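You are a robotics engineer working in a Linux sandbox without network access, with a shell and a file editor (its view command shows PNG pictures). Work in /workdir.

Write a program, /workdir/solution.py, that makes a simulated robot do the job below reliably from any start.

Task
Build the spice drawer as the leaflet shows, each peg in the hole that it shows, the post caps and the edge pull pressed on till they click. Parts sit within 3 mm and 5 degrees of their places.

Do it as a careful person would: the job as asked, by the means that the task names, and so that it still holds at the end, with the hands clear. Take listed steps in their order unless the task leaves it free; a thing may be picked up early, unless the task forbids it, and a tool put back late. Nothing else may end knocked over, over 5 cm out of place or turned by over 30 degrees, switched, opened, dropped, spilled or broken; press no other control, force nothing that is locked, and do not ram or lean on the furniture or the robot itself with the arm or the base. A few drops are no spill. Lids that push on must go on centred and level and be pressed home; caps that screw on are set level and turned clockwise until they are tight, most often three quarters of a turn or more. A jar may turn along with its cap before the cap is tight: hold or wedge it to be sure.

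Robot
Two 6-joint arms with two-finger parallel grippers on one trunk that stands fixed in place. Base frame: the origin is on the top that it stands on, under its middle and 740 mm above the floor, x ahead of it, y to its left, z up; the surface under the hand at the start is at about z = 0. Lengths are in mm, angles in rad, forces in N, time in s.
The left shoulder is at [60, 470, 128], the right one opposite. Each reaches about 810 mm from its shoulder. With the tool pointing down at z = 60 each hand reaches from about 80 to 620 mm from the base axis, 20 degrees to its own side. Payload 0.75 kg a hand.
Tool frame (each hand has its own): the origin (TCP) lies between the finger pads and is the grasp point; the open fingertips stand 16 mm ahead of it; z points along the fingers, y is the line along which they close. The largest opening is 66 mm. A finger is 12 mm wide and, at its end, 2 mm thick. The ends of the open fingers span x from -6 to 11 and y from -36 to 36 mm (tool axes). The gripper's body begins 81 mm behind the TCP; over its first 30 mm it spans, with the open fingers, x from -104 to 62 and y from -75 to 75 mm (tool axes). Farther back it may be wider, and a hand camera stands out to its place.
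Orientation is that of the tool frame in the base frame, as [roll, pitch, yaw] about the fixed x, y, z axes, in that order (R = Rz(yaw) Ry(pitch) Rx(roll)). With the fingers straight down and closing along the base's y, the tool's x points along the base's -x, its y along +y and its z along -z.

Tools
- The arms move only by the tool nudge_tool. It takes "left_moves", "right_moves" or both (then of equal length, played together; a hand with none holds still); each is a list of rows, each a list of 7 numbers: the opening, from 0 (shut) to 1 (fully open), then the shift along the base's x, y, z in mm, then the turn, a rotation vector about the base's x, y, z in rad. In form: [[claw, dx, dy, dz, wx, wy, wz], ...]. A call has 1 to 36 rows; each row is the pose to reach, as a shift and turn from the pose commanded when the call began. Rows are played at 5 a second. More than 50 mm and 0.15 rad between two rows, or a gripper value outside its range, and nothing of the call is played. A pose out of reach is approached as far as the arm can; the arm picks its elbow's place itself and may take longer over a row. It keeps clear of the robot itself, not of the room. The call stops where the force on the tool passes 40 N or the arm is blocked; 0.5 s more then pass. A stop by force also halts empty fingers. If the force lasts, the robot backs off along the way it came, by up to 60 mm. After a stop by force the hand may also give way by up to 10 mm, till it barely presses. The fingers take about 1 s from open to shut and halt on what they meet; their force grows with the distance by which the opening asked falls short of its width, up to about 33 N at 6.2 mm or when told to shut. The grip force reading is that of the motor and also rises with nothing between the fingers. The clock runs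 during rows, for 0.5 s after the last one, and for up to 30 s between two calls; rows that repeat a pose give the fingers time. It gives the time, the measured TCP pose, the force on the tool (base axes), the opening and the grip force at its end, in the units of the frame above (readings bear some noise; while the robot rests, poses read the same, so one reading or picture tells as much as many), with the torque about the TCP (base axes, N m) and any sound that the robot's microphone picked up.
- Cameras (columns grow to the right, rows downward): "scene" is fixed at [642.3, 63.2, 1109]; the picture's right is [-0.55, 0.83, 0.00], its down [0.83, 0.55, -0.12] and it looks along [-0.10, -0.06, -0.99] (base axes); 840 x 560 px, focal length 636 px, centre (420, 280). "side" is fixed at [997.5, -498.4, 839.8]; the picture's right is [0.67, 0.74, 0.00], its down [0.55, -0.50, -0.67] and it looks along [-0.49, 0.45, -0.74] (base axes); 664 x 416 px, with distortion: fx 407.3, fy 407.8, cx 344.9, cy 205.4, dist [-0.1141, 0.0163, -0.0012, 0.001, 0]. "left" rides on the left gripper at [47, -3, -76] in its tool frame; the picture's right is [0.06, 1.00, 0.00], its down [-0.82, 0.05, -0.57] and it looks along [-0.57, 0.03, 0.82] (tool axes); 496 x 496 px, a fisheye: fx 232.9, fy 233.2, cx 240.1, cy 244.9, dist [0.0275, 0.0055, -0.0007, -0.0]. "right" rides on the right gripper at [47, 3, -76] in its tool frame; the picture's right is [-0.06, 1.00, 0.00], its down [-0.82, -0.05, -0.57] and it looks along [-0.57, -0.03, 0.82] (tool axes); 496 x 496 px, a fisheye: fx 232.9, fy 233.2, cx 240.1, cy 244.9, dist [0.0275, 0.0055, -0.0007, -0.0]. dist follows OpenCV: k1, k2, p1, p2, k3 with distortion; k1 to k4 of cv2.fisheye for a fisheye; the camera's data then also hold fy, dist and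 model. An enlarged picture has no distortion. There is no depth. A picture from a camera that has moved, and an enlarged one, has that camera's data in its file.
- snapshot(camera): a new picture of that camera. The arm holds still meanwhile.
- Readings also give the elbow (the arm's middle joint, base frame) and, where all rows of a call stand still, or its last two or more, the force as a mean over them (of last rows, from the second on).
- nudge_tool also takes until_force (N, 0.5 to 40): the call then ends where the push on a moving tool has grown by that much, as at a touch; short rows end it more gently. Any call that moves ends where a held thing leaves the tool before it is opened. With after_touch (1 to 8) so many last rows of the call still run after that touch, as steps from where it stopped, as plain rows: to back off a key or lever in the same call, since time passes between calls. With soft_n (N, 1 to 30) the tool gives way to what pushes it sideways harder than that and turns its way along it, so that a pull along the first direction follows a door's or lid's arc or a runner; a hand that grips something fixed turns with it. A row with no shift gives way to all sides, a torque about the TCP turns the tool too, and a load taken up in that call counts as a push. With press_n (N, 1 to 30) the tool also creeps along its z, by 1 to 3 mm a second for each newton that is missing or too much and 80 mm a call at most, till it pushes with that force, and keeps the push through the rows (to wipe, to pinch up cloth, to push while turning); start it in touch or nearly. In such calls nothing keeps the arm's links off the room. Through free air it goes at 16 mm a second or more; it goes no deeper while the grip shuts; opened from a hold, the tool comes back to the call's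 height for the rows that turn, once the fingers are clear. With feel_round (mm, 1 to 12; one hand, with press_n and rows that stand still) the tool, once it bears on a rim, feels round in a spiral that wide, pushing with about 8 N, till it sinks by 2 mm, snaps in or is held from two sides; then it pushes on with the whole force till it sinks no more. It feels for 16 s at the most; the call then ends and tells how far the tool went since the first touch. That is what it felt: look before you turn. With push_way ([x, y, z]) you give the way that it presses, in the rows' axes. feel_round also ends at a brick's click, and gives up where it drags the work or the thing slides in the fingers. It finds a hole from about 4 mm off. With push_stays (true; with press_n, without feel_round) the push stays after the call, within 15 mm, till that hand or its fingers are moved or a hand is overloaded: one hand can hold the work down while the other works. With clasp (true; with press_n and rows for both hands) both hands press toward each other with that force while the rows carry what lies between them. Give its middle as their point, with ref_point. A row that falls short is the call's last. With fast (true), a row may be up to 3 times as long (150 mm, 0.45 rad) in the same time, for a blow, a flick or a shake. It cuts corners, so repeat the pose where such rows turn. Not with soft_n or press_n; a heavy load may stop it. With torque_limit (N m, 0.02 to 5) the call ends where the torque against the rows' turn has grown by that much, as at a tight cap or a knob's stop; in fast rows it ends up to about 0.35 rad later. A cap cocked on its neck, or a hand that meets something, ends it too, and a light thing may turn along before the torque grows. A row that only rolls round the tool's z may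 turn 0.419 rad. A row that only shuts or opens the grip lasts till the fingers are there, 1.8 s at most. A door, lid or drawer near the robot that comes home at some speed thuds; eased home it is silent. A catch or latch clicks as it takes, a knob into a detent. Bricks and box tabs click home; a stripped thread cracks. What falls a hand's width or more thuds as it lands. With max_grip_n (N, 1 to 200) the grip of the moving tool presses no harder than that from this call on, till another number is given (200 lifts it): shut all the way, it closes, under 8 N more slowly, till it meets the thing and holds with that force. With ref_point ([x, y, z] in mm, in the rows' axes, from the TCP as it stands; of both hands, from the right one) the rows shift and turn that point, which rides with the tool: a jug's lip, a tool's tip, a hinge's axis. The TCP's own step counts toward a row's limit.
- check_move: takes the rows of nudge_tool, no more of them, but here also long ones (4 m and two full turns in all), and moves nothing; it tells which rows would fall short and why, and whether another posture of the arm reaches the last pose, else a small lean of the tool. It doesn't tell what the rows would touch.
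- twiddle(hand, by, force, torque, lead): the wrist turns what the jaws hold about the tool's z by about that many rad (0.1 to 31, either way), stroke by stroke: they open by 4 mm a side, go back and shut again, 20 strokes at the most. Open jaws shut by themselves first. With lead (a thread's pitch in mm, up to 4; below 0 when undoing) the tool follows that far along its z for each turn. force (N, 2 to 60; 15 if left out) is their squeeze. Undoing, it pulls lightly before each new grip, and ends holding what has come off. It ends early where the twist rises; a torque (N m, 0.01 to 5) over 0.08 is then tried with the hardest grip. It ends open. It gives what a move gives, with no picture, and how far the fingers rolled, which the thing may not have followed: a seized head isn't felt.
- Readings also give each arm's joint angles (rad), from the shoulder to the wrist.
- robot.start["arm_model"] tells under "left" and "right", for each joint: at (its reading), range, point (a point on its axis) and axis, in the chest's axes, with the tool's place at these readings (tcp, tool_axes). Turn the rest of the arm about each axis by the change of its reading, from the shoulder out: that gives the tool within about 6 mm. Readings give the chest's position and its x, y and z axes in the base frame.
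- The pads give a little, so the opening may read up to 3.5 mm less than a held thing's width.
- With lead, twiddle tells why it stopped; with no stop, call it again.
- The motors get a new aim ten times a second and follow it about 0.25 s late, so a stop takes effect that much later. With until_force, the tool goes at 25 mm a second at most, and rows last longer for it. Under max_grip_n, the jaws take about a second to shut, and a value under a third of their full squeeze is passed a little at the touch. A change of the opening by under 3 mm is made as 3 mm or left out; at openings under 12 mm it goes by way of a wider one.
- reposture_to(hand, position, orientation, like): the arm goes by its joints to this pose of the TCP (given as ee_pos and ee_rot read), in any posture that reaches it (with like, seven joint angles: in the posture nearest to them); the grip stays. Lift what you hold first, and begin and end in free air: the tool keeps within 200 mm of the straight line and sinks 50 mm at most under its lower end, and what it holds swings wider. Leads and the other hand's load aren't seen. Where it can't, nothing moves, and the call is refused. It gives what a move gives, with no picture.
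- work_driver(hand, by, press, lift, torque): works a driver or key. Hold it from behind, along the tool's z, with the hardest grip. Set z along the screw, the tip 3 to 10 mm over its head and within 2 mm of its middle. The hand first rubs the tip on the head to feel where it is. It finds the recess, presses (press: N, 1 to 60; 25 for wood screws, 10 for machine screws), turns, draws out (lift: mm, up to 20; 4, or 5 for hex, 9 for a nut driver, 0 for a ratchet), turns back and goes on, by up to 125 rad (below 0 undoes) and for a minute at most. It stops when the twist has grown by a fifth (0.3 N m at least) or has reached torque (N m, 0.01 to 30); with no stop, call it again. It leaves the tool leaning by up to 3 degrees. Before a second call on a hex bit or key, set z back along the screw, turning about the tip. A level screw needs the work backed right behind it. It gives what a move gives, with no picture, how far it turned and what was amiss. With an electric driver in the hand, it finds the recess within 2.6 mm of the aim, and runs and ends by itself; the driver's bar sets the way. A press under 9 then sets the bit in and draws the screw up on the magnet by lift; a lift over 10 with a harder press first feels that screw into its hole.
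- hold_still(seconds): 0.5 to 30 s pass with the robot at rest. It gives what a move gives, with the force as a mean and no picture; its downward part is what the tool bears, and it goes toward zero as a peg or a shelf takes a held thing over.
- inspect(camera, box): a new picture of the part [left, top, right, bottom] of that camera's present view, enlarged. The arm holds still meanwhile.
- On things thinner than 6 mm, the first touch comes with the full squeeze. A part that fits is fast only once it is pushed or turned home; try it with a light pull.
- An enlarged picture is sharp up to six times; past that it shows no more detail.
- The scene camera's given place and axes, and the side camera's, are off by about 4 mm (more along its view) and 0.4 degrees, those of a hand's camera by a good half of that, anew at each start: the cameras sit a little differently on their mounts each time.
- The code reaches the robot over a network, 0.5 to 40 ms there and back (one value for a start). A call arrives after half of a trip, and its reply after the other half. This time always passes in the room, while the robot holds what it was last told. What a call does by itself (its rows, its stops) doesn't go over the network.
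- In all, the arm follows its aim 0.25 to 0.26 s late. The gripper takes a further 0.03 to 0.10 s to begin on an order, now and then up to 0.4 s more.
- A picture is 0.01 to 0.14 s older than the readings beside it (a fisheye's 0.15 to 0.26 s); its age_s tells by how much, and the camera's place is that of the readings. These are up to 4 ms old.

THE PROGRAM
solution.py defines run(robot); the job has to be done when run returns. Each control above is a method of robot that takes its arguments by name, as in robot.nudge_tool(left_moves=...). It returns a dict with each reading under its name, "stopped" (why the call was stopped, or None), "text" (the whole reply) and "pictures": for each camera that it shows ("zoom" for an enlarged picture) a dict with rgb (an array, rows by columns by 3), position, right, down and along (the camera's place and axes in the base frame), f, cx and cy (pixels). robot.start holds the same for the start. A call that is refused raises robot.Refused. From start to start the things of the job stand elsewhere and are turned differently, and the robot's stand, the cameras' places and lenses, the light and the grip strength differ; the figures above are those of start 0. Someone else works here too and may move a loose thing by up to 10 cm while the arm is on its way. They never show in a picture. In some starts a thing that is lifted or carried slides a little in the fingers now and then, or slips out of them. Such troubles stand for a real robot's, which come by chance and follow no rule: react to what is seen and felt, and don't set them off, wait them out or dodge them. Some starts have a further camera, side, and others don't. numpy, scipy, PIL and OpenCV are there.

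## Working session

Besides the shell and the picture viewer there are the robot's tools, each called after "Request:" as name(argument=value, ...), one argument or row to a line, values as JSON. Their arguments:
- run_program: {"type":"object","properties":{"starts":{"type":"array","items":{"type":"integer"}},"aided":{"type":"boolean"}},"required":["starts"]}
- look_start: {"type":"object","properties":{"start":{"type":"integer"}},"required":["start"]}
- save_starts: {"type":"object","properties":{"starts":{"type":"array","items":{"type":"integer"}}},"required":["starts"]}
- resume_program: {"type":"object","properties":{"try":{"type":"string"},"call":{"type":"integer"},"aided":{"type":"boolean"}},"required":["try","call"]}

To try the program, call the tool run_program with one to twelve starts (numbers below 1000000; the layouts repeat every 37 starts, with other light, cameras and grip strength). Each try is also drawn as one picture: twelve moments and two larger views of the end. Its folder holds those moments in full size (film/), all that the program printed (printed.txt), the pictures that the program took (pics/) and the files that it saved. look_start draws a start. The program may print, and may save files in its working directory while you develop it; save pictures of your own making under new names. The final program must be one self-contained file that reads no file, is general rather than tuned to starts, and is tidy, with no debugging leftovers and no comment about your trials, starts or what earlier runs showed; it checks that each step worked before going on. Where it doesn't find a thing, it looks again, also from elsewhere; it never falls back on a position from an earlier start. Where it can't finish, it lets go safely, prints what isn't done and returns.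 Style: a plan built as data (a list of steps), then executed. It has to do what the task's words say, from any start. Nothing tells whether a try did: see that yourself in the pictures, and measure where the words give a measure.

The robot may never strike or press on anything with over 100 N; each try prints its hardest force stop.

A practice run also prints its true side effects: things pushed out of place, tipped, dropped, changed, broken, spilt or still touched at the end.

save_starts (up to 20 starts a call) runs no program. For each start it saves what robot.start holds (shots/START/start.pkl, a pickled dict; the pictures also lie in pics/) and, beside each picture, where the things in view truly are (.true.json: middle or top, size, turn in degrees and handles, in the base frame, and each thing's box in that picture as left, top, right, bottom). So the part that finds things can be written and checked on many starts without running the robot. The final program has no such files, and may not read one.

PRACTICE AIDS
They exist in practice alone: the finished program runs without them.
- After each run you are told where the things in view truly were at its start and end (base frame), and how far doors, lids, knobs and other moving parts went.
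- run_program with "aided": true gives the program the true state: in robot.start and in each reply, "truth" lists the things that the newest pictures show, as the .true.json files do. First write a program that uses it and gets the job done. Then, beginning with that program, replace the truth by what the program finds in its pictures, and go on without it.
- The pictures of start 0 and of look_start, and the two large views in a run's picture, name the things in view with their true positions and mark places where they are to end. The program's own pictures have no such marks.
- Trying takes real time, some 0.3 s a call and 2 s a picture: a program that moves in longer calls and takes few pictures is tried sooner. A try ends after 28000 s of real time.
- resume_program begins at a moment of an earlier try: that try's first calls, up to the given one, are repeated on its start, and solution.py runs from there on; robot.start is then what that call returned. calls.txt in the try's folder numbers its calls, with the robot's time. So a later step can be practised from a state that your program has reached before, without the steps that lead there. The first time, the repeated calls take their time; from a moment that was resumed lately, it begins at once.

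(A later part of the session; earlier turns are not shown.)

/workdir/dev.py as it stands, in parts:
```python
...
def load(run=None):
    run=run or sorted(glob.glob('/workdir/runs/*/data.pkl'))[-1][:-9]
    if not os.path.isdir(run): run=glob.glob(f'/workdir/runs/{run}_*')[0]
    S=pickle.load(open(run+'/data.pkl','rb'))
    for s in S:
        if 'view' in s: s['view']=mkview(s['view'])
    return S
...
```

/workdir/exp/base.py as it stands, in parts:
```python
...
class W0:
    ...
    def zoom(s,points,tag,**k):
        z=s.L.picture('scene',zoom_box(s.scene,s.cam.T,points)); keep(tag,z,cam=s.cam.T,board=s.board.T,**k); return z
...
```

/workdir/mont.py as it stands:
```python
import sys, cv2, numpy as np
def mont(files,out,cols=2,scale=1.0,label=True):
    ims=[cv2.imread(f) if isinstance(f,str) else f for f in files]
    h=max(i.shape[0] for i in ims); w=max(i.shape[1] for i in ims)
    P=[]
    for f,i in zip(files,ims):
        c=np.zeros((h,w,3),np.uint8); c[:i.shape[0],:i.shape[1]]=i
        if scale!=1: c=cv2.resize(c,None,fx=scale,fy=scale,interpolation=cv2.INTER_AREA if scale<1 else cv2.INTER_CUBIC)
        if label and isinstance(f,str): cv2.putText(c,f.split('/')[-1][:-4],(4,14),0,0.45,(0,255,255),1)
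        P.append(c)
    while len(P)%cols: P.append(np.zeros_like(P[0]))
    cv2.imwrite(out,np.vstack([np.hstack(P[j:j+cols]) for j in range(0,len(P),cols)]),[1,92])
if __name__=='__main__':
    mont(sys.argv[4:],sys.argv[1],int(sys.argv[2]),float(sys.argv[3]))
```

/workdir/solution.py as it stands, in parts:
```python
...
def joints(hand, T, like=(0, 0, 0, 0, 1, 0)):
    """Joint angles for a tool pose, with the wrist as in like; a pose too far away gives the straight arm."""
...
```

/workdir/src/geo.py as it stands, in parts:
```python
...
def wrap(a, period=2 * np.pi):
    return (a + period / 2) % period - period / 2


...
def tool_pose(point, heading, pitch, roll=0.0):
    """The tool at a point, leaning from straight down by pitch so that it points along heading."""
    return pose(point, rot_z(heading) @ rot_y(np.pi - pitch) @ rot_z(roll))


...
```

```bash
cd /workdir && for i in 1 2 3 4; do echo "== e$i"; cat exp/e$i.py | cut -c1-220; done; ls runs; head -c 1500 runs/012*/log.txt
```

```text
== e1
def run(robot):
    s=Sim(robot); rng=np.random.default_rng(0)
    for h in SHOULDER: print(joints(h,s.meas(h)), s.a[h+'_joint angles'])
    s.go('right',tool_pose((300,-400,250),0,0.2))
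    s.go('left',tool_pose((330,400,250),0,0.2))
    s.pic('scene'); s.pic('scene',(300,200,520,380))
    for h,sg in (('left',-1),('right',1)):
        s.go(h,tool_pose((450,-sg*200,220),sg*.6,.6))
        for k in range(22):
            while True:
                T=tool_pose((rng.uniform(400,560),-sg*rng.uniform(-60,160),rng.uniform(140,200)),sg*rng.uniform(0,1.57),rng.uniform(.3,.85))
                if stretch(h,T)<592 and (T[:3,3]-200*T[:3,2])[0]>330: break
            s.go(h,T,hold=2); s.pic(h,None,'cal'); s.pic(h,(100,20,400,280),'cal')
        T=tool_pose((500,-sg*40,150),sg*.8,.78); s.go(h,T,hold=2)
        q=joints(h,T)
        for k in range(40):
            s.go(h,forward(h,q+rng.normal(0,1,6)*rng.choice([.006,.02])),hold=1)
        s.go(h,tool_pose((450,-sg*200,220),sg*.6,.6))
        s.go(h,tool_pose((330,-sg*400,250),0,0.2))
    print(robot.check_move(left_moves=[[1,200+10*i,0,0,0,0,0] for i in range(12)])['text'])
    s.save()
== e2
import pickle
def run(robot):
    L=Link(robot); A={h:Arm(L,h) for h in SHOULDER}; rng=np.random.default_rng(1)
    A['right'].go(tool_pose((300,-400,250),0,0.2)); a=A['left']
    T=tool_pose((520,60,150),-.8,.78); a.go(tool_pose((450,200,220),-.6,.6),T)
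    def J(): return np.array(a.reading('joint angles'))[[0,1,3,4,5,6]]*[-1,1,1,-1,1,-1]
    R=[]
    for ax in (3,4,5,0):
        L.call('reposture_to',hand='left',position=T[:3,3].tolist(),orientation=Rotation.from_matrix(T[:3,:3]).as_euler('xyz').tolist())
        d=np.zeros(6); d[ax]=.001 if ax>2 else .2
        for k in range(40):
            L.call('nudge_tool',left_moves=[[1.0]+d.tolist()])
            D=d*(k+1); R.append((ax,pose(T[:3,3]+D[:3],turn(D[3:])@T[:3,:3]),J(),a.read_pose(),a.reading('wrist_force'),a.reading('torque')))
    pickle.dump(R,open('data.pkl','wb'))
== e3
import pickle
def run(robot):
    L=Link(robot); A={h:Arm(L,h) for h in SHOULDER}
    A['right'].go(tool_pose((300,-400,250),0,0.2)); a=A['left']
    T=tool_pose((400,250,180),-.6,.35); a.go(T)
    def J(): return np.array(a.reading('joint angles'))[[0,1,3,4,5,6]]*[-1,1,1,-1,1,-1]
    e0=np.round(Rotation.from_matrix(T[:3,:3]).as_euler('xyz'),2); e0[0]=3.10
    def P(v): return pose(v[:3],Rotation.from_euler('xyz',v[3:]).as_matrix())
    v0=np.r_[400,250,180,e0]; R=[]
    L.call('reposture_to',hand='left',position=v0[:3].tolist(),orientation=v0[3:].tolist()); C=P(v0)
    dq=np.array([.03,.04,-.04,.05,.05,.05])
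    for ax in (3,4,5,0,2):
        for k in range(24):
            v=v0.copy(); v[ax]+=k*(.001 if ax>2 else .125)+(.0003 if ax>2 else 0.03)
            G=P(v); q=joints('left',G)
            Ts=[forward('left',q+dq*s) for s in (.5,1,1,.5,.2,0,0)]
            L.call('nudge_tool',left_moves=[[1.0]+(B[:3,3]-C[:3,3]).tolist()+turn_vector(B[:3,:3]@C[:3,:3].T).tolist() for B in Ts]); C=G
            R.append((ax,v,G,J(),a.read_pose(),a.reading('wrist_force'),a.reading('torque')))
    pickle.dump(R,open('data.pkl','wb'))
== e4
import pickle
def run(robot):
    L=Link(robot); A={h:Arm(L,h) for h in SHOULDER}
    A['right'].go(tool_pose((300,-400,250),0,0.2)); a=A['left']
    T=tool_pose((520,60,130),-.8,.7); a.go(tool_pose((450,200,220),-.6,.6),T)
    def J(): return np.array(a.reading('joint angles'))[[0,1,3,4,5,6]]*[-1,1,1,-1,1,-1]
    R=[]
    def rec(tag): R.append((tag,J(),a.read_pose()))
    rec('0')
    for k in range(10):
        L.call('nudge_tool',left_moves=[[1.0,0,s*10,s*25,0,0,0] for s in (1,1,.8,.6,.4,.3,.2,.1,0,0)]); rec('rep')
    for k in range(10):
        L.call('nudge_tool',left_moves=[[1.0,0,s*10,s*25,0,0,0] for s in (1,1,0,0)]); rec('fast')
    for k in range(10):
        L.call('nudge_tool',left_moves=[[1.0,0,s*10,s*25,0,0,0] for s in [1,1]+list(np.linspace(.5,0,25))]); rec('slow')
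    for k in range(10):
        L.call('nudge_tool',left_moves=[[1.0,0,0,s*3,0,0,0] for s in (1,1,0,0)]); rec('small')
    for k in range(30):
        L.call('nudge_tool',left_moves=[[1.0,0,0,-.5,0,0,0]]); rec('down')
    pickle.dump(R,open('data.pkl','wb'))
003_start5
004_start5
005_start2
005_start5
006_start2
007_start2
008_start2
009_start2
010_start2
011_start2
012_start2
013_start2
014_start2
015_start2
016_start2
017_start2head: cannot open 'runs/012*/log.txt' for reading: No such file or directory
```

```bash
cd /workdir && for r in runs/*; do echo $r $(tail -3 $r/solution.py | head -2 | cut -c1-80 | tr '\n' ' '); done; cat > /tmp/a.py <<'EOF'
from dev import *
for r in sorted(glob.glob('runs/*/data.pkl')):
    R=pickle.load(open(r,'rb'))
    if isinstance(R,list) and len(R) and isinstance(R[0],tuple):
        print(r,len(R),len(R[0]))
        if len(R[0])==6:
            for ax in (3,5,0):
                print('ax',ax)
                for x in [x for x in R if x[0]==ax][:40:1]:
                    q=joints('left',x[1]); m=joints('left',x[3]); 
                    if 'q0' not in dir() or a0!=ax: q0=q;a0=ax
                    print(np.round((q-q0)*1e3).astype(int),np.round((m-q0)*1e3,1))
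EOF
./py /tmp/a.py | head -135
```

```text
runs/003_start5 return [int(max(0,u-h*1.5)),int(max(0,v-h)),int(min(840,u+h*1.5)),int(mi for P,w in [((260,0,80),330),((290,-120,50),140),((290,0,50),140),((290,120,
runs/004_start5 go('left',p+d,D); go('left',p,D); go('left',[500,280,170],D); snap('left')
runs/005_start2 s.go(h,tool_pose((330,-sg*400,250),0,0.2)) print(robot.check_move(left_moves=[[1,200+10*i,0,0,0,0,0] for i in range(12)
runs/005_start5 s.go(h,tool_pose((330,-sg*400,250),0,0.2)) print(robot.check_move(left_moves=[[1,200+10*i,0,0,0,0,0] for i in range(12)
runs/006_start2 G=T@small_pose(rng.normal(0,1,6)*np.r_[1,1,1,.005,.005,.005]*(2 if k%2 e for it in range(4):
runs/007_start2 G=T@small_pose(rng.normal(0,1,6)*np.r_[1,1,1,.005,.005,.005]*(2 if k%2 e for it in range(4):
runs/008_start2 raw([[0,0,-2*(i+1),0,0,0] for i in range(15)]); show('down30') for k in range(12): raw([[0,0,0,0,0,.002]]); show('wz+2')
runs/009_start2 r=L.call('reposture_to',hand='left',position=T[:3,3].tolist(),orient P('rep',r['time'],1000*(J()-q))
runs/010_start2 L.call('nudge_tool',left_moves=[[1.0]+d.tolist()]) D=d*(k+1); R.append((ax,pose(T[:3,3]+D[:3],turn(D[3:])@T[:3,:3]),J()
runs/011_start2 L.call('nudge_tool',left_moves=[[1.0]+(B[:3,3]-C[:3,3]).tolist()+tur R.append((ax,v,G,J(),a.read_pose(),a.reading('wrist_force'),a.readin
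runs/012_start2 for k in range(12): L.call('nudge_tool',left_moves=[[1.0,0,0,0,0,0,0]]*3); rec('still')
runs/013_start2 for k in range(30): L.call('nudge_tool',left_moves=[[1.0,0,0,-.5,0,0,0]]); rec('down')
runs/014_start2 a.play([joints('left',shifted(C,[-10*(k+1),0,0]))]*2); w.st(a,'drag' a.go(shifted(a.tool,[0,0,80])); w.st(a,'up'); w.park(a)
runs/015_start2 show('peg',(480,302,64),-np.pi/2,.6,40,(12,12,34)) w.park(a)
runs/016_start2 else: a.go(shifted(a.tool,[0,0,-12.5-rel()[2]]),speed=3,free=False); w
runs/017_start2 else: a.go(shifted(a.tool,[0,0,-12.5-rel()[2]]),speed=3,free=False); w
runs/010_start2/data.pkl 160 6
ax 3
[0 0 0 0 0 0] [ 0.5 22.7  4.8 -9.  -1.2  9.1]
[ 0  0 -1  2  1 -1] [-0.6 22.6  6.1  6.5 -1.8 -0.6]
[ 0  0 -1  3  2 -2] [ 0.2 22.5  6.5  2.8 -1.9  4.6]
[-1  1 -2  5  3 -3] [ 0.4 23.1  5.4  2.7  2.7  5.6]
[-1  1 -3  6  4 -4] [ 0.4 22.6  6.2  2.6  2.4  5.7]
[-1  1 -4  8  5 -5] [ 0.4 22.6  6.2  2.6  2.4  5.7]
[-1  1 -4 10  6 -6] [ 0.4 22.6  6.2  2.6  2.4  5.7]
[-2  2 -5 11  8 -8] [ 0.4 22.6  6.2  2.6  2.4  5.7]
[-2  2 -6 13  9 -9] [ 0.4 22.6  6.2  2.6  2.4  5.7]
[ -2   2  -6  14  10 -10] [ 0.3 22.3  6.6  2.8  2.2  5.5]
[ -2   2  -7  16  11 -11] [-0.  21.5  6.8 16.8  9.7 -3.1]
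[ -2   2  -8  17  12 -12] [ 0.5 21.8  6.  13.7 12.5  0.7]
[ -3   3  -9  19  13 -13] [ 0.5 21.7  5.8 13.8 12.8  0.6]
[ -3   3  -9  21  14 -14] [ 0.5 20.9  7.8 12.8  9.7  1.5]
[ -3   3 -10  22  15 -15] [ 0.4 21.1  7.4 13.   9.8  1.2]
[ -3   3 -11  24  16 -16] [ 0.4 21.   7.3 13.1 10.1  1.2]
[ -4   4 -11  25  17 -17] [-0.2 22.1  5.4 15.8 21.7 -1.5]
[ -4   4 -12  27  18 -18] [-0.2 21.9  5.  15.9 22.3 -1.7]
[ -4   4 -13  28  20 -19] [-0.3 22.2  3.9 16.1 23.1 -1.9]
[ -4   4 -14  30  21 -20] [-1.  22.3  3.5 19.6 23.2 -6.8]
[ -5   5 -14  31  22 -21] [-1.1 22.4  2.9 19.8 23.6 -7.2]
[ -5   5 -15  33  23 -22] [ -1.2  22.9   2.2  45.   26.7 -29.2]
[ -5   5 -16  34  24 -23] [ -2.1  23.1   1.2  46.2  27.4 -31. ]
[ -5   5 -17  36  25 -24] [ -1.1  22.5  -2.7  42.6  30.2 -25.9]
[ -5   6 -17  37  26 -25] [ -1.6  21.8  -0.9  44.4  27.  -27.8]
[ -6   6 -18  39  27 -26] [ -1.8  21.9  -1.5  44.6  27.4 -28.2]
[ -6   6 -19  40  28 -27] [ -1.9  22.   -2.   44.9  27.9 -28.5]
[ -6   6 -20  42  29 -28] [ -2.2  21.9  -2.2  45.3  28.1 -29.1]
[ -6   7 -20  43  31 -29] [ -2.4  22.   -2.7  45.5  28.5 -29.4]
[ -7   7 -21  45  32 -29] [ -2.2  21.8  -2.3  45.3  28.4 -29.1]
[ -7   7 -22  46  33 -30] [ -2.7  21.8  -3.   37.2  37.8 -22.6]
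[ -7   7 -22  48  34 -31] [ -3.1  22.9  -4.8  51.8  39.3 -29.8]
[ -7   7 -23  49  35 -32] [ -2.9  23.   -5.5  51.6  39.7 -29.6]
[ -8   8 -24  51  36 -33] [ -3.9  22.6  -4.9  56.2  38.3 -34.1]
[ -8   8 -25  52  37 -34] [ -4.1  22.7  -5.4  56.4  38.7 -34.5]
[ -8   8 -25  53  38 -35] [ -3.5  23.2  -6.8  54.   41.8 -32.8]
[ -8   8 -26  55  39 -36] [ -3.9  23.4  -7.9  54.5  42.6 -33.4]
[ -8   9 -27  56  41 -37] [ -3.5  22.7  -7.7  54.1  43.2 -33. ]
[ -9   9 -28  58  42 -38] [ -3.4  22.1  -6.1  52.1  40.4 -30.4]
[ -9   9 -28  59  43 -39] [ -3.5  22.1  -6.9  52.3  41.1 -30.7]
ax 5
[0 0 0 0 0 0] [ 6.1 24.2 -1.5 -5.3 11.1 10.9]
[ 0  0  0  2  0 -2] [ 6.  24.  -0.9 -5.2 10.6 10.8]
[-1  0  0  4  0 -5] [ 5.8 23.8 -0.4 -5.1 10.4 10.5]
[-1  0  0  5 -1 -7] [ 5.7 23.6  0.2 -5.   9.9 10.4]
[ -1   0   0   7  -1 -10] [  3.7  23.7   3.2   9.6   2.4 -10.1]
[ -1   0   0   9  -1 -12] [  3.4  23.    7.    9.6   0.3 -10. ]
[ -2   0   0  11  -1 -15] [ 3.5 23.1  7.2  8.9 -1.9 -9.4]
[ -2   0   0  12  -1 -17] [ 3.3 22.9  7.8  9.  -2.4 -9.6]
[ -2   0   1  14  -1 -20] [  2.9  23.1   6.6  12.4   0.4 -12.9]
[ -3   0   1  16  -2 -22] [  2.6  23.    6.6  12.8   0.4 -13.4]
[ -3   0   1  18  -2 -24] [  2.6  23.    6.6  12.8   0.4 -13.4]
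[ -3   0   1  19  -2 -27] [  2.6  23.    6.6  12.8   0.4 -13.4]
[ -4   0   1  21  -2 -29] [  2.4  22.7   6.9  13.    0.5 -13.7]
[ -4  -1   1  23  -2 -32] [  2.4  22.7   6.9  13.    0.5 -13.7]
[ -4  -1   1  25  -2 -34] [  0.8  22.3   8.3  28.4   3.3 -36.9]
[ -4  -1   1  27  -3 -37] [  0.7  21.9   8.5  28.6   3.4 -37.2]
[ -5  -1   1  28  -3 -39] [  0.5  22.1   8.2  28.8   3.5 -37.5]
[ -5  -1   1  30  -3 -42] [  0.4  21.9   8.6  29.    3.3 -37.7]
[ -5  -1   1  32  -3 -44] [  0.2  22.    8.1  29.3   3.7 -38.1]
[ -6  -1   1  34  -3 -47] [ -0.1  22.    8.2  33.6   2.3 -42.1]
[ -6  -1   1  35  -3 -49] [ -0.3  21.7   8.6  33.8   2.1 -42.3]
[ -6  -1   1  37  -3 -51] [ -0.4  21.5   9.1  34.    1.9 -42.6]
[ -6  -1   1  39  -3 -54] [ -0.4  21.5   9.1  34.    1.9 -42.6]
[ -7  -1   1  41  -4 -56] [ -0.7  21.4   9.1  34.3   1.9 -43.1]
[ -7  -1   1  43  -4 -59] [ -0.7  21.4   9.1  34.3   1.9 -43.1]
[ -7  -1   1  44  -4 -61] [ -3.2  21.7   8.   51.7   1.7 -66.6]
[ -8  -1   2  46  -4 -64] [ -3.2  21.8   8.2  51.6   1.4 -66.5]
[ -8  -1   2  48  -4 -66] [ -4.   22.1   7.4  50.8   2.  -66.4]
[ -8  -1   2  50  -4 -69] [ -4.5  21.7   7.7  51.8   2.  -69.1]
[ -9  -1   2  52  -4 -71] [ -5.6  21.8   7.5  53.2   2.  -71.1]
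[ -9  -1   2  53  -4 -74] [ -6.1  21.5   7.3  54.    2.5 -72.2]
[ -9  -1   2  55  -5 -76] [ -6.1  20.7   9.2  53.4  -0.6 -71.7]
[ -9  -1   2  57  -5 -79] [ -6.3  20.8   8.7  53.7  -0.2 -72. ]
[-10  -1   2  59  -5 -81] [ -6.4  20.6   9.1  53.9  -0.4 -72.2]
[-10  -1   2  61  -5 -84] [ -6.4  20.6   9.1  53.9  -0.4 -72.2]
[-10  -1   2  62  -5 -86] [ -5.6  21.1   8.6  67.3  -4.1 -89.1]
[-11  -1   2  64  -5 -88] [ -5.6  21.2   8.8  67.3  -4.4 -89.1]
[-11  -1   2  66  -5 -91] [ -5.9  21.1   8.9  67.7  -4.4 -89.7]
[-11  -1   2  68  -5 -93] [ -5.3  20.8   9.8  64.1  -4.8 -84.7]
[-11  -1   2  70  -5 -96] [ -6.2  21.    9.4  68.8  -3.8 -90.1]
ax 0
[0 0 0 0 0 0] [-5.1 20.5  9.9  5.1  4.3 -2.8]
[ 0  1 -1  0  0  0] [-5.1 20.5  9.9  5.1  4.3 -2.8]
[ 1  1 -2 -1  1  1] [-4.8 20.5  9.7  4.8  4.6 -2.3]
[ 1  2 -3 -1  1  1] [-5.7 20.3  9.9 10.1  4.  -7.6]
[ 1  2 -3 -1  1  2] [-5.7 20.3  9.9 10.1  4.  -7.6]
[ 1  3 -4 -1  2  2] [-5.1 19.9 10.6  9.3  3.8 -6.4]
[ 2  3 -5 -2  2  3] [-5.  19.2 12.7  8.2  0.5 -5.3]
[ 2  4 -6 -2  3  3] [-4.  19.5 11.9  2.7  1.5  0.1]
[ 2  4 -7 -2  3  3] [-2.1 20.7  9.   1.4  5.4  2.5]
[ 2  5 -8 -3  3  4] [-1.7 21.   8.5  0.9  5.7  3.3]
[ 3  5 -9 -3  4  4] [-1.5 20.3  9.8 -0.2  3.   4.4]
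[ 3  6 -9 -3  4  5] [-1.4 20.5  9.2 -0.3  3.5  4.5]
[  3   6 -10  -4   4   5] [-1.4 20.8  8.3 -0.1  4.1  4.3]
[  4   7 -11  -4   5   5] [-0.5 19.9  7.8 -1.   5.6  5.7]
[  4   7 -12  -4   5   6] [-0.4 20.5  6.4 -1.   6.4  5.7]
[  4   8 -13  -4   6   6] [-0.2 19.9  7.9 -2.2  3.5  6.9]
[  4   8 -14  -5   6   7] [-0.  20.1  7.3 -2.3  4.   7. ]
[  5   9 -15  -5   6   7] [ 0.1 20.3  6.7 -2.3  4.4  7.2]
[  5   9 -16  -5   7   8] [-1.1 21.7  4.1  4.4  6.  -1. ]
[  5  10 -16  -6   7   8] [-0.2 21.9  4.  -1.3  5.5  6. ]
[  5  10 -17  -6   7   8] [-0.6 22.   3.5  1.9  5.5  1.4]
[  6  11 -18  -6   8   9] [-0.4 22.4  2.5  1.7  6.2  1.8]
[  6  12 -19  -6   8   9] [ 2.2 21.5  3.9 -1.8  5.9  6.6]
[  6  12 -20  -7   9  10] [ 2.8 21.1  4.6 -2.6  5.8  7.8]
[  6  13 -21  -7   9  10] [ 3.4 21.4  3.8 -6.1  8.6 12. ]
[  7  13 -22  -7   9  10] [ 3.5 21.6  3.2 -6.2  9.1 12.1]
[  7  14 -22  -8  10  11] [ 3.8 22.1  0.7 -6.1 11.1 12. ]
[  7  14 -23  -8  10  11] [ 2.6 21.5  2.1 -0.   7.5  5.4]
[  8  15 -24  -8  10  12] [ 2.2 22.6 -2.3  0.8  9.9  4.1]
[  8  15 -25  -8  11  12] [ 2.4 22.8 -3.   0.7 10.3  4.3]
[  8  16 -26  -9  11  12] [ 2.5 23.  -3.6  0.7 10.8  4.4]
[  8  16 -27  -9  12  13] [ 2.7 23.2 -4.   0.5 11.   4.6]
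[  9  17 -28  -9  12  13] [ 3.1 26.2 -7.2 -0.  11.3  5.4]
[  9  17 -29  -9  12  14] [ 3.7 26.9 -9.5 -0.4 12.9  6. ]
[  9  18 -30 -10  13  14] [ 3.8 27.  -8.6 -0.8 11.9  6.5]
[  9  18 -30 -10  13  14] [  4.5  27.6 -10.3  -1.5  13.1   7.5]
[ 10  19 -31 -10  13  15] [  4.5  28.  -11.3  -1.3  13.7   7.3]
[ 10  19 -32 -11  14  15] [  4.6  27.7 -12.9  -1.1  15.6   7.1]
[ 10  20 -33 -11  14  16] [  4.8  27.9 -13.5  -1.1  16.1   7.3]
[ 10  21 -34 -11  15  16] [  4.9  28.  -14.1  -1.2  16.5   7.4]
runs/011_start2/data.pkl 120 7
runs/012_start2/data.pkl 49 4
runs/013_start2/data.pkl 71 3
```

```bash
cd /workdir && cat > /tmp/a.py <<'EOF'
from dev import *
R=pickle.load(open('runs/013_start2/data.pkl','rb'))
T=tool_pose((520,60,130),-.8,.7); q0=joints('left',T)
E=lambda X:Rotation.from_matrix(X[:3,:3]).as_euler('xyz')
for tag,J,X in R:
    print(tag,np.round(X[:3,3]-T[:3,3],1),np.round(wrap(E(X)-E(T))*1e3),np.round((joints('left',X)-q0)*1e3,1))
EOF
./py /tmp/a.py
```

```text
0 [  0.8  -0.2 -12. ] [ 5. -9. -3.] [  3.   18.4   6.4 -15.6 -14.4  18.7]
rep [ 2.   2.1 -0.7] [7. 2. 0.] [  8.6   0.8   1.9 -21.4  -2.7  24. ]
rep [0.8 1.5 0.2] [7. 5. 0.] [  6.1  -3.1   6.7 -19.8  -6.9  20.8]
rep [ 1.1  2.8 -0.3] [7. 4. 0.] [  8.5  -4.3  10.1 -22.5  -7.7  25.1]
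rep [1.8 1.7 0. ] [7. 4. 0.] [  7.7  -0.3   2.2 -21.   -4.   22.9]
rep [1.2 2.3 0.4] [7. 4. 0.] [  7.9  -3.6   6.5 -21.3  -4.9  23.4]
rep [ 2.   2.6 -0.1] [7. 5. 0.] [  9.4  -2.1   6.1 -23.5  -6.8  26.5]
rep [ 1.   1.6 -0.9] [7. 3. 1.] [  6.2  -1.    6.1 -18.4  -6.5  19.1]
rep [ 0.5  1.3 -0.4] [7. 3. 1.] [  5.1  -2.1   6.2 -17.   -5.6  17. ]
rep [ 0.5  2.3 -0.1] [7. 1. 1.] [  6.6  -3.8   7.2 -17.9  -2.7  18.9]
rep [ 1.2  2.5 -1.9] [7. 0. 0.] [  8.1  -0.2   7.  -21.   -4.8  23.5]
fast [ 0.2  1.3 -1.4] [7. 5. 0.] [  5.   -2.7  11.6 -19.5 -12.2  20.1]
fast [ 0.2  2.9 -2.9] [ 9. -2.  0.] [  8.1  -1.8  12.3 -24.5  -6.1  26.7]
fast [ 0.9  2.1 -2.7] [ 9. -2.  0.] [  7.8   1.6   5.8 -23.6  -3.1  25.5]
fast [ 1.3  3.1 -5.6] [  9. -11.   2.] [  9.1   6.8   3.  -20.5   3.2  22.5]
fast [ 2.1  1.3 -1.5] [7. 1. 0.] [  7.4   4.1  -1.2 -19.8  -2.   21.8]
fast [3.6 3.4 0. ] [9. 3. 4.] [ 12.5   1.1  -0.5 -24.7  -1.2  26.5]
fast [ 3.2  2.6 -1.5] [9. 3. 0.] [ 11.8   3.4   0.7 -29.   -4.4  32.8]
fast [ 1.7  2.4 -3.1] [ 9. -4.  0.] [  9.3   4.3   1.8 -24.3   0.4  27.1]
fast [ 1.6  2.  -0.6] [7. 3. 0.] [  7.9  -0.5   4.3 -21.2  -4.8  23.3]
fast [ 0.3  0.6 -0.1] [ 7.  5. -2.] [  4.6  -2.    5.9 -20.3  -7.1  21.7]
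slow [ 1.3  2.4 -2.1] [ 7. -0.  2.] [  7.5   0.4   6.7 -18.2  -5.4  19.3]
slow [ 0.7  2.2 -0.9] [7. 3. 0.] [  7.   -3.    9.6 -20.7  -7.7  22.5]
slow [ 1.6  2.3 -0.5] [7. 3. 0.] [  8.4  -1.3   5.2 -21.7  -4.9  24.2]
slow [ 1.7  2.2 -1. ] [7. 3. 0.] [  8.4  -0.3   5.3 -21.9  -6.   24.4]
slow [ 0.4  2.3 -1.3] [7. 3. 0.] [  6.8  -3.7  12.  -20.7  -9.5  22.5]
slow [ 0.5  2.6 -2. ] [8. 0. 0.] [  7.7  -2.1  10.5 -22.6  -6.3  24.7]
slow [ 0.2  2.9 -1.6] [8. 0. 0.] [  7.8  -4.   12.3 -22.6  -6.2  24.7]
slow [ 0.2  3.  -2.4] [ 7. -2.  0.] [  7.5  -2.7  12.  -20.1  -5.4  22.5]
slow [ 0.1  2.7 -2. ] [7. 0. 0.] [  6.9  -3.5  12.8 -20.1  -7.5  22.1]
slow [ 0.2  3.  -2.9] [ 8. -4.  2.] [  7.3  -1.4  10.7 -18.8  -3.5  19.8]
small [-0.1  2.7 -3.1] [ 8. -4.  1.] [  6.7  -1.3  11.2 -19.4  -4.   20.5]
small [-0.2  2.1 -3.3] [ 7. -2.  1.] [  5.3  -0.9  12.1 -16.9  -7.6  17.5]
small [-0.3  2.  -3.6] [ 7. -2.  1.] [  5.   -0.7  12.7 -16.7  -8.5  17.2]
small [-0.6  2.1 -4. ] [ 8. -3.  0.] [  5.4  -0.8  13.8 -19.9  -8.2  21. ]
small [-0.9  2.  -4.3] [ 9. -3.  2.] [  4.7  -1.1  15.4 -18.9  -9.6  18.2]
small [-1.   2.3 -4.7] [ 9. -7.  2.] [  4.9   0.   13.2 -17.7  -4.5  17.3]
small [-1.   2.2 -4.7] [ 9. -7.  0.] [  5.3   0.3  12.6 -20.3  -4.   21.2]
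small [-0.9  2.1 -4.8] [ 9. -7.  0.] [  5.3   0.9  12.  -20.2  -4.   21.1]
small [-1.   2.1 -4.9] [ 9. -7.  0.] [  5.1   0.7  12.6 -20.2  -4.5  21. ]
small [-0.8  2.1 -4.9] [ 7. -7.  0.] [  4.6   1.1  12.  -16.1  -4.6  17.2]
down [-0.6  1.9 -4.8] [ 7. -5.  0.] [  4.6   1.2  12.4 -16.8  -7.   17.8]
down [-0.7  1.8 -4.8] [ 7. -5.  0.] [  4.3   1.2  12.4 -16.5  -7.1  17.3]
down [-0.4  1.6 -5.2] [ 8. -4.  0.] [  4.8   2.5  12.1 -19.2  -8.8  20.1]
down [-0.5  1.5 -5.5] [ 8. -4.  0.] [  4.5   2.7  12.7 -19.1  -9.7  19.8]
down [-0.1  1.3 -5.3] [ 8. -2.  0.] [  4.8   3.2  12.  -20.  -11.5  20.7]
down [-0.1  1.2 -5.3] [7. 0. 0.] [  4.3   2.6  14.  -18.5 -15.   19.3]
down [-0.5  0.7 -5.5] [11.  0.  2.] [  4.1   3.   14.  -23.1 -15.   21.4]
down [-0.2  0.5 -5.3] [11.  1.  4.] [  3.7   3.6  12.8 -20.6 -15.6  17.4]
down [ 0.1  0.6 -6.2] [11.  1.  4.] [  4.3   5.   13.4 -21.6 -17.6  18.8]
down [ 0.   0.4 -7. ] [11.  0.  4.] [  3.8   6.4  13.4 -21.  -18.1  18.1]
down [ 0.   0.4 -7.2] [11.  0.  4.] [  3.8   6.6  13.8 -21.1 -18.6  18.2]
down [ 0.2  0.2 -7.3] [11.  1.  4.] [  3.8   7.3  13.4 -21.4 -19.9  18.5]
down [ 0.   0.6 -8.1] [11.  1.  4.] [  4.1   6.7  17.2 -22.4 -23.1  19.8]
down [ 0.   0.7 -8.3] [11.  1.  4.] [  4.3   6.7  18.  -22.7 -23.8  20.2]
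down [ 0.1  0.5 -9.9] [11.  0.  4.] [  4.1   9.4  18.4 -22.8 -26.   20.3]
down [  0.    0.4 -10.1] [11.  0.  4.] [  3.8   9.6  18.9 -22.6 -26.6  20. ]
down [  0.1   0.3 -10.1] [11.  1.  4.] [  3.8   9.7  19.1 -23.  -28.   20.3]
down [ -0.2   0.6 -11.2] [11.  0.  4.] [  3.8   9.7  22.4 -23.3 -30.3  20.9]
down [ -0.2   0.6 -11.4] [11.  0.  4.] [  3.8  10.   22.7 -23.4 -30.8  21. ]
down [ -0.3   0.6 -11.6] [11.  0.  4.] [  3.7   9.9  23.5 -23.4 -31.6  21. ]
down [  0.    0.4 -11.5] [11.  2.  4.] [  3.8  10.3  23.5 -24.3 -33.8  21.8]
down [ -0.1   0.4 -11.7] [11.  2.  4.] [  3.7  10.2  24.3 -24.3 -34.5  21.8]
down [  0.2   0.2 -12.6] [11.  2.  4.] [  3.8  12.4  23.7 -24.7 -36.1  22.3]
down [  0.    0.4 -13.7] [11.  2.  4.] [  3.8  12.6  27.2 -25.4 -39.8  23.2]
down [ -0.2   0.7 -14.5] [11.  0.  4.] [  4.   13.   28.3 -25.3 -39.4  23.3]
down [ -0.3   0.6 -14.7] [11.  0.  4.] [  3.7  13.2  28.7 -25.1 -40.   22.9]
down [ -0.1   0.5 -14.6] [11.  2.  3.] [  4.1  13.1  29.4 -27.5 -42.4  26.1]
down [ -0.3   0.6 -15.5] [11.  2.  3.] [  4.   13.3  32.2 -28.  -45.4  26.7]
down [ -0.4   0.6 -15.7] [11.  2.  3.] [  3.9  13.3  32.9 -28.  -46.1  26.6]
down [ -0.4   0.6 -15.9] [11.  2.  3.] [  3.9  13.5  33.3 -28.1 -46.6  26.7]
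```

```bash
cd /workdir && cat > /tmp/a.py <<'EOF'
from dev import *
E=lambda X:Rotation.from_matrix(X[:3,:3]).as_euler('xyz')
R=pickle.load(open('runs/011_start2/data.pkl','rb'))
for ax in (3,4,5,0,2):
    L=[x for x in R if x[0]==ax]; v0=L[0][1]
    M=np.array([np.r_[x[4][:3,3]-x[1][:3],wrap(E(x[4])-x[1][3:])*1e3] for x in L])
    print(ax,'sd',M.std(0)); print(np.round(M[:,ax]-M[:,ax].mean(),1))
R=pickle.load(open('runs/010_start2/data.pkl','rb'))
for ax in (4,0):
    L=[x for x in R if x[0]==ax]; X0=L[0][3]
    M=np.array([np.r_[x[3][:3,3]-X0[:3,3],wrap(E(x[3])-E(X0))*1e3] for x in L]); print(ax); print(np.round(M.T,1))
EOF
./py /tmp/a.py
```

```text
3 sd [0.7  0.66 0.7  2.47 2.45 2.4 ]
[ 1.7  1.7  2.7 -1.3 -2.3  1.7  0.7 -1.3  0.7  1.7 -3.3  4.7 -0.3 -2.3  1.7  0.7  3.7  0.7 -0.3 -3.3  2.7 -5.3 -3.3 -2.3]
4 sd [0.52 0.74 0.62 2.58 2.18 2.06]
[ 0.6 -3.4 -2.4 -2.4  0.6 -0.4 -1.4  4.6  1.6 -3.4 -2.4 -0.4  2.6  0.6  2.6 -2.4  2.6 -0.4  3.6  0.6  1.6 -1.4 -1.4  0.6]
5 sd [0.57 0.73 0.58 2.06 1.88 2.91]
[ 2. -2.  0. -2. -3.  3. -6. -1.  5. -5.  5.  0. -1.  5.  1. -1.  3.  3.  0. -3.  0. -1. -1. -2.]
0 sd [0.85 0.75 0.55 2.22 2.41 2.08]
[ 0.4  0.3  0.7  0.5 -0.4 -0.5  1.3  0.1 -0.2 -0.9 -0.7 -0.4 -0.8  0.3  1.7  0.4 -0.   0.5 -2.1 -0.3 -1.3  0.6  1.3 -0.4]
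2 sd [0.57 0.73 0.54 2.36 2.29 1.87]
[ 0.2  0.6 -0.1  0.4 -0.1  0.4 -0.1  0.2  0.2  0.5 -0.4  0.3 -0.3 -0.4  1.   0.5  0.6  0.4  0.1 -1.  -0.8 -1.4 -0.3 -0.3]
4
[[  0.   -0.1  -0.1  -0.2  -1.   -1.   -1.   -0.9  -0.5  -0.4  -0.4  -1.1  -1.2  -1.1  -2.5  -2.4  -2.4  -2.3  -3.1  -2.8  -2.8  -2.6  -2.5  -2.4  -2.3  -2.2  -2.1
   -2.   -1.9  -2.3  -2.1  -2.   -2.   -1.9  -2.6  -2.6  -2.5  -2.4  -2.4  -2.3]
 [  0.    0.1   0.1  -0.2  -0.2  -0.1   0.    0.    0.2   0.4   0.5   0.7   0.5   0.6   0.6   0.8   0.8   0.9   1.8   1.8   1.8   1.8   1.8   1.7   1.7   1.8   1.8
    1.8   1.7   1.6   1.6   1.6   1.6   1.7   2.5   2.6   2.6   2.6   2.7   2.6]
 [  0.   -0.1  -0.2  -0.3  -0.5  -0.6  -0.6  -0.6  -0.5  -0.6  -0.6  -1.2  -1.2  -1.2  -2.2  -2.2  -2.1  -2.1  -3.1  -2.7  -2.6  -2.5  -2.4  -2.2  -2.1  -1.9  -1.7
   -1.6  -1.4  -0.9  -0.8  -0.7  -0.6  -0.6  -1.4  -1.4  -1.3  -1.2  -1.2  -1. ]
 [  0.    0.    0.   -1.    5.    5.    5.    5.    5.    5.    5.   10.   10.   10.   15.   15.   15.   15.   19.   19.   19.   19.   19.   19.   19.   19.   19.
   17.   17.   35.   35.   35.   35.   35.   36.   36.   36.   36.   36.   36. ]
 [  0.    0.    0.    0.   -2.   -2.   -2.   -2.   -2.   -2.   -2.   -8.   -8.   -8.  -12.  -12.  -12.  -12.  -23.  -21.  -21.  -21.  -21.  -21.  -19.  -19.  -19.
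  -19.  -19.  -23.  -23.  -21.  -21.  -21.  -26.  -28.  -28.  -28.  -28.  -28. ]
 [  0.    0.    1.   -2.    0.    0.    0.    0.    0.    0.    0.    3.    3.    3.    3.    3.    3.    3.    6.    7.    7.    7.    7.    8.    8.    8.    8.
    8.    8.   17.   15.   16.   16.   16.   21.   21.   21.   22.   22.   22. ]]
0
[[ 0.   0.   0.1  0.1  0.1  0.2  0.2  0.3  1.   1.2  1.3  1.4  1.5  1.7  1.9  2.   2.1  2.2  2.4  2.5  2.6  2.8  3.4  3.5  3.3  3.4  3.7  3.8  4.2  4.3  4.4  4.5  5.2
   5.6  5.6  6.   6.1  6.2  6.3  6.4]
 [ 0.   0.   0.1  0.1  0.1  0.4  0.4  0.4  1.   1.1  1.1  1.1  1.   1.4  1.3  1.3  1.3  1.3  1.   0.9  0.9  0.9  2.   2.3  2.4  2.4  2.3  2.2  1.6  1.6  1.6  1.6  1.3
   1.3  1.4  1.5  1.4  1.4  1.4  1.4]
 [ 0.   0.   0.1  0.1  0.1  0.1  0.1  0.2  0.2  0.2  0.4  0.5  0.6  1.2  1.3  1.4  1.5  1.6  1.5  1.6  1.7  1.8  1.8  1.8  1.6  1.7  2.2  2.3  3.2  3.3  3.4  3.4  2.9
   3.2  2.9  3.1  3.2  3.8  3.9  4. ]
 [ 0.   0.   0.  -2.2 -2.2 -2.2 -2.2  0.   0.   0.   0.   0.   0.   0.   0.   0.   0.   0.  -1.  -0.2 -0.2 -0.2 -0.2 -0.2  1.   1.   1.  -1.2 -1.2 -1.2 -1.2 -1.2 -1.2
  -1.2 -1.2 -1.2 -1.2 -1.2 -1.2 -1.2]
 [ 0.   0.   0.   0.   0.   0.   2.   2.   0.   0.   2.   2.   2.   2.   2.   4.   4.   4.   3.   4.   4.   4.   4.   4.   2.   2.   2.   4.   5.   5.   5.   5.   5.
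   5.   5.   5.   5.   5.   5.   5. ]
 [ 0.   0.   0.   0.   0.   0.   0.   0.   0.   0.   0.   0.   0.   0.   0.   0.   0.   0.   2.   0.   2.   2.   2.   2.   1.   1.   1.   2.   2.   2.   2.   2.   2.
   2.   2.   2.   2.   2.   2.   2. ]]
```

```bash
cd /workdir && python3 - <<'EOF'
import json,glob
f=sorted(glob.glob('shots/1/pics/*scene*.true.json'))[0]; d=json.load(open(f)); print(str(d)[:900])
for s in range(37):
    D=[]
    for f in glob.glob(f'shots/{s}/pics/*.true.json'):
        d=json.load(open(f)); d=d if isinstance(d,list) else d['things']
        for t in d:
            if not any(t['name']==u['name'] and t.get('middle')==u.get('middle') for u in D): D.append(t)
    g=lambda n:[(*[int(x) for x in t['middle']],int(t.get('turn',t.get('turned',0)))) for t in D if t['name']==n]
    P=sorted(g('corner post'),key=lambda p:p[1])
    print(s,'B',g('drawer bottom')[0],'post',P[0][:2],P[-1][:2],'back',g('back panel')[0][:2],'oak',g('oak front panel'),'pegs',[p[:3] for p in g('jar peg') if p[2]!=41],len(glob.glob(f'shots/{s}/pics/*side.png')))
EOF
```

```text
{'time_s': 0.0, 'things': [{'name': 'drawer bottom', 'centre': [512.0, -37.0, 11.0], 'size': [280.0, 240.0, 22.0], 'yaw': 93.0, 'tilt': 0, 'foot_top_z': [0.0, 22.0], 'box': [296, 206, 502, 389]}, {'name': 'corner post', 'centre': [410.0, 194.0, 52.0], 'size': [22.0, 22.0, 94.0], 'yaw': 90.0, 'tilt': 0, 'foot_top_z': [5.0, 99.0], 'box': [519, 184, 543, 218]}, {'name': 'corner post', 'centre': [410.0, 248.0, 52.0], 'size': [22.0, 22.0, 94.0], 'yaw': 90.0, 'tilt': 0, 'foot_top_z': [5.0, 99.0], 'box': [552, 179, 578, 213]}, {'name': 'corner post', 'centre': [410.0, 302.0, 52.0], 'size': [22.0, 22.0, 94.0], 'yaw': 90.0, 'tilt': 0, 'foot_top_z': [5.0, 99.0], 'box': [584, 173, 613, 207]}, {'name': 'corner post', 'centre':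 [410.0, 356.0, 52.0], 'size': [22.0, 22.0, 94.0], 'yaw': 90.0, 'tilt': 0, 'foot_top_z': [5.0, 99.0], 'box': [616, 168, 647, 202]}, {'name': 'jar peg', 'centre': [499.0, 483.0,Traceback (most recent call last):
  File "<stdin>", line 10, in <module>
  File "<stdin>", line 9, in <lambda>
KeyError: 'middle'
```

```bash
cd /workdir && cat >> dev.py <<'EOF'
def truth(s):
    D=[]
    for f in glob.glob(f'/workdir/shots/{s}/pics/*.true.json'):
        for t in json.load(open(f))['things']:
            if not any(t['name']==u['name'] and t['centre']==u['centre'] for u in D): D.append(t)
    return D
EOF
cat > /tmp/a.py <<'EOF'
from dev import *
for s in range(37):
    D=truth(s)
    g=lambda n:[(*[int(x) for x in t['centre']],int(t['yaw'])) for t in D if t['name']==n]
    P=sorted(g('corner post'),key=lambda p:p[1])
    print(s,'B',g('drawer bottom')[0],'post',P[0][:2],P[-1][:2],'back',g('back panel')[0][:2],'oak',g('oak front panel')[0],'pegs',*[p[:2] for p in g('jar peg') if p[2]!=41],len(glob.glob(f'shots/{s}/pics/*side.png')))
print(set(t['name'] for s in range(37) for t in truth(s)))
EOF
./py /tmp/a.py | sed 's/, /,/g'
```

```text
0 B (489,-21,11,89) post (401,197) (400,359) back (427,-335) oak (372,-335,44,90) pegs (304,250) (619,429) 1
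1 B (512,-37,11,93) post (410,194) (410,356) back (428,-335) oak (287,-360,11,-97) pegs (499,483) (583,140) 1
2 B (504,0,11,94) post (410,194) (410,356) back (427,-335) oak (372,-335,44,90) pegs (666,59) (258,272) 1
3 B (503,19,11,91) post (407,249) (407,411) back (427,-285) oak (292,-322,11,-98) pegs (483,205) (670,172) 1
4 B (530,-11,11,82) post (410,194) (410,356) back (427,-335) oak (289,-324,41,161) pegs (671,181) (549,436) 1
5 B (499,-16,11,93) post (409,199) (407,361) back (427,-335) oak (372,-335,44,90) pegs (671,-71) (360,448) 1
6 B (535,-14,11,99) post (410,194) (410,356) back (427,-335) oak (372,-335,44,90) pegs (513,441) (374,415) 1
7 B (520,-22,11,91) post (407,204) (410,366) back (427,-335) oak (281,-405,35,-92) pegs (672,-92) (333,209) 1
8 B (487,-64,11,93) post (410,144) (410,306) back (427,-385) oak (307,-447,41,-137) pegs (658,51) (378,376) 1
9 B (524,-83,11,95) post (410,144) (410,306) back (427,-385) oak (372,-385,44,90) pegs (507,368) (344,62) 1
10 B (516,-38,11,88) post (410,194) (410,356) back (427,-335) oak (372,-335,44,90) pegs (676,243) (327,339) 1
11 B (479,-62,11,91) post (405,147) (411,309) back (428,-385) oak (372,-385,44,90) pegs (654,-120) (651,50) 1
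12 B (499,-3,11,90) post (410,194) (410,356) back (427,-335) oak (372,-335,44,90) pegs (220,316) (335,393) 1
13 B (481,-38,11,88) post (410,194) (410,356) back (427,-335) oak (287,-327,41,166) pegs (509,443) (224,252) 1
14 B (493,-1,11,92) post (405,200) (406,362) back (427,-335) oak (286,-335,41,14) pegs (651,133) (225,273) 1
15 B (450,-88,11,91) post (360,144) (360,306) back (377,-385) oak (322,-385,44,90) pegs (622,55) (226,198) 1
16 B (490,-52,11,89) post (410,144) (410,306) back (427,-385) oak (372,-385,44,90) pegs (642,-37) (322,183) 1
17 B (493,-23,11,97) post (410,194) (410,356) back (427,-335) oak (372,-335,44,90) pegs (685,110) (464,476) 1
18 B (478,-45,11,88) post (410,194) (410,356) back (427,-335) oak (314,-393,35,-67) pegs (628,-83) (682,263) 1
19 B (498,-59,11,86) post (410,144) (410,306) back (427,-385) oak (372,-385,44,90) pegs (334,264) (663,55) 1
20 B (532,-59,11,81) post (410,144) (410,306) back (427,-385) oak (211,-445,35,112) pegs (528,427) (338,241) 1
21 B (453,-67,11,84) post (350,155) (352,317) back (377,-385) oak (322,-385,44,90) pegs (617,71) (175,171) 1
22 B (452,-69,11,91) post (360,144) (360,306) back (377,-385) oak (197,-428,35,-73) pegs (385,376) (288,399) 1
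23 B (477,-12,11,94) post (405,199) (407,361) back (427,-335) oak (250,-367,35,-58) pegs (585,490) (636,23) 1
24 B (487,-64,11,95) post (410,144) (410,306) back (427,-385) oak (372,-385,44,90) pegs (222,248) (661,380) 1
25 B (461,-82,11,86) post (360,144) (360,306) back (377,-385) oak (322,-385,44,90) pegs (528,92) (200,325) 1
26 B (538,-14,11,86) post (410,194) (410,356) back (427,-335) oak (372,-335,44,90) pegs (429,438) (289,277) 1
27 B (525,48,11,87) post (410,244) (410,406) back (427,-285) oak (267,-362,35,72) pegs (386,502) (573,475) 1
28 B (490,1,11,87) post (400,205) (406,367) back (428,-335) oak (284,-394,35,-52) pegs (681,-30) (328,270) 1
29 B (478,-14,11,83) post (410,194) (410,356) back (427,-335) oak (372,-335,44,90) pegs (196,386) (683,280) 1
30 B (486,-59,11,88) post (408,144) (404,306) back (428,-385) oak (372,-385,44,90) pegs (670,17) (173,161) 1
31 B (500,-70,11,90) post (410,144) (410,306) back (427,-385) oak (372,-385,44,90) pegs (648,-99) (413,374) 1
32 B (500,-38,11,89) post (410,194) (410,356) back (428,-335) oak (372,-335,44,90) pegs (328,379) (521,476) 1
33 B (480,-31,11,89) post (408,192) (408,354) back (427,-335) oak (224,-394,35,-64) pegs (642,78) (274,292) 1
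34 B (488,-78,11,93) post (410,144) (410,306) back (427,-385) oak (372,-385,44,90) pegs (676,-19) (643,69) 1
35 B (491,61,11,89) post (410,294) (410,456) back (428,-235) oak (284,-280,41,30) pegs (530,233) (686,367) 1
36 B (496,-40,11,92) post (403,191) (400,353) back (427,-335) oak (291,-389,40,-127) pegs (413,433) (664,98) 1
{'plain side panel','drawer bottom','long divider','ribbed side panel','back panel','short divider','corner post','oak front panel','jar peg'}
```

```bash
cd /workdir && ls runs/003_start5/pics/*.png | xargs -n1 basename | tr '\n' ' '; cat > /tmp/a.py <<'EOF'
from dev import *
c=pickle.load(open('v/cal5.pkl','rb')); print(c)
fs=sorted(glob.glob('runs/003_start5/pics/*zoom.png'))
mont(fs,'v/a.jpg',4,0.5)
EOF
./py /tmp/a.py
```

```text
000_left.png 000_right.png 000_scene.png 000_side.png 002_scene.png 003_zoom.png 004_zoom.png 005_zoom.png 006_zoom.png 007_zoom.png 008_zoom.png 009_zoom.png 010_zoom.png 011_zoom.png 012_zoom.png 013_zoom.png 014_zoom.png 015_zoom.png 016_zoom.png 017_zoom.png (array([[  -0.02,    0.97,   -0.25,  763.47],
       [   1.  ,    0.01,   -0.01,    7.95],
       [  -0.  ,   -0.25,   -0.97, 1116.49],
       [   0.  ,    0.  ,    0.  ,    1.  ]]), array([[  1.  ,  -0.01,   0.  ,   2.72],
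       [  0.01,   1.  ,  -0.  , -13.32],
       [ -0.  ,   0.  ,   1.  ,   0.  ],
       [  0.  ,   0.  ,   0.  ,   1.  ]]))
```

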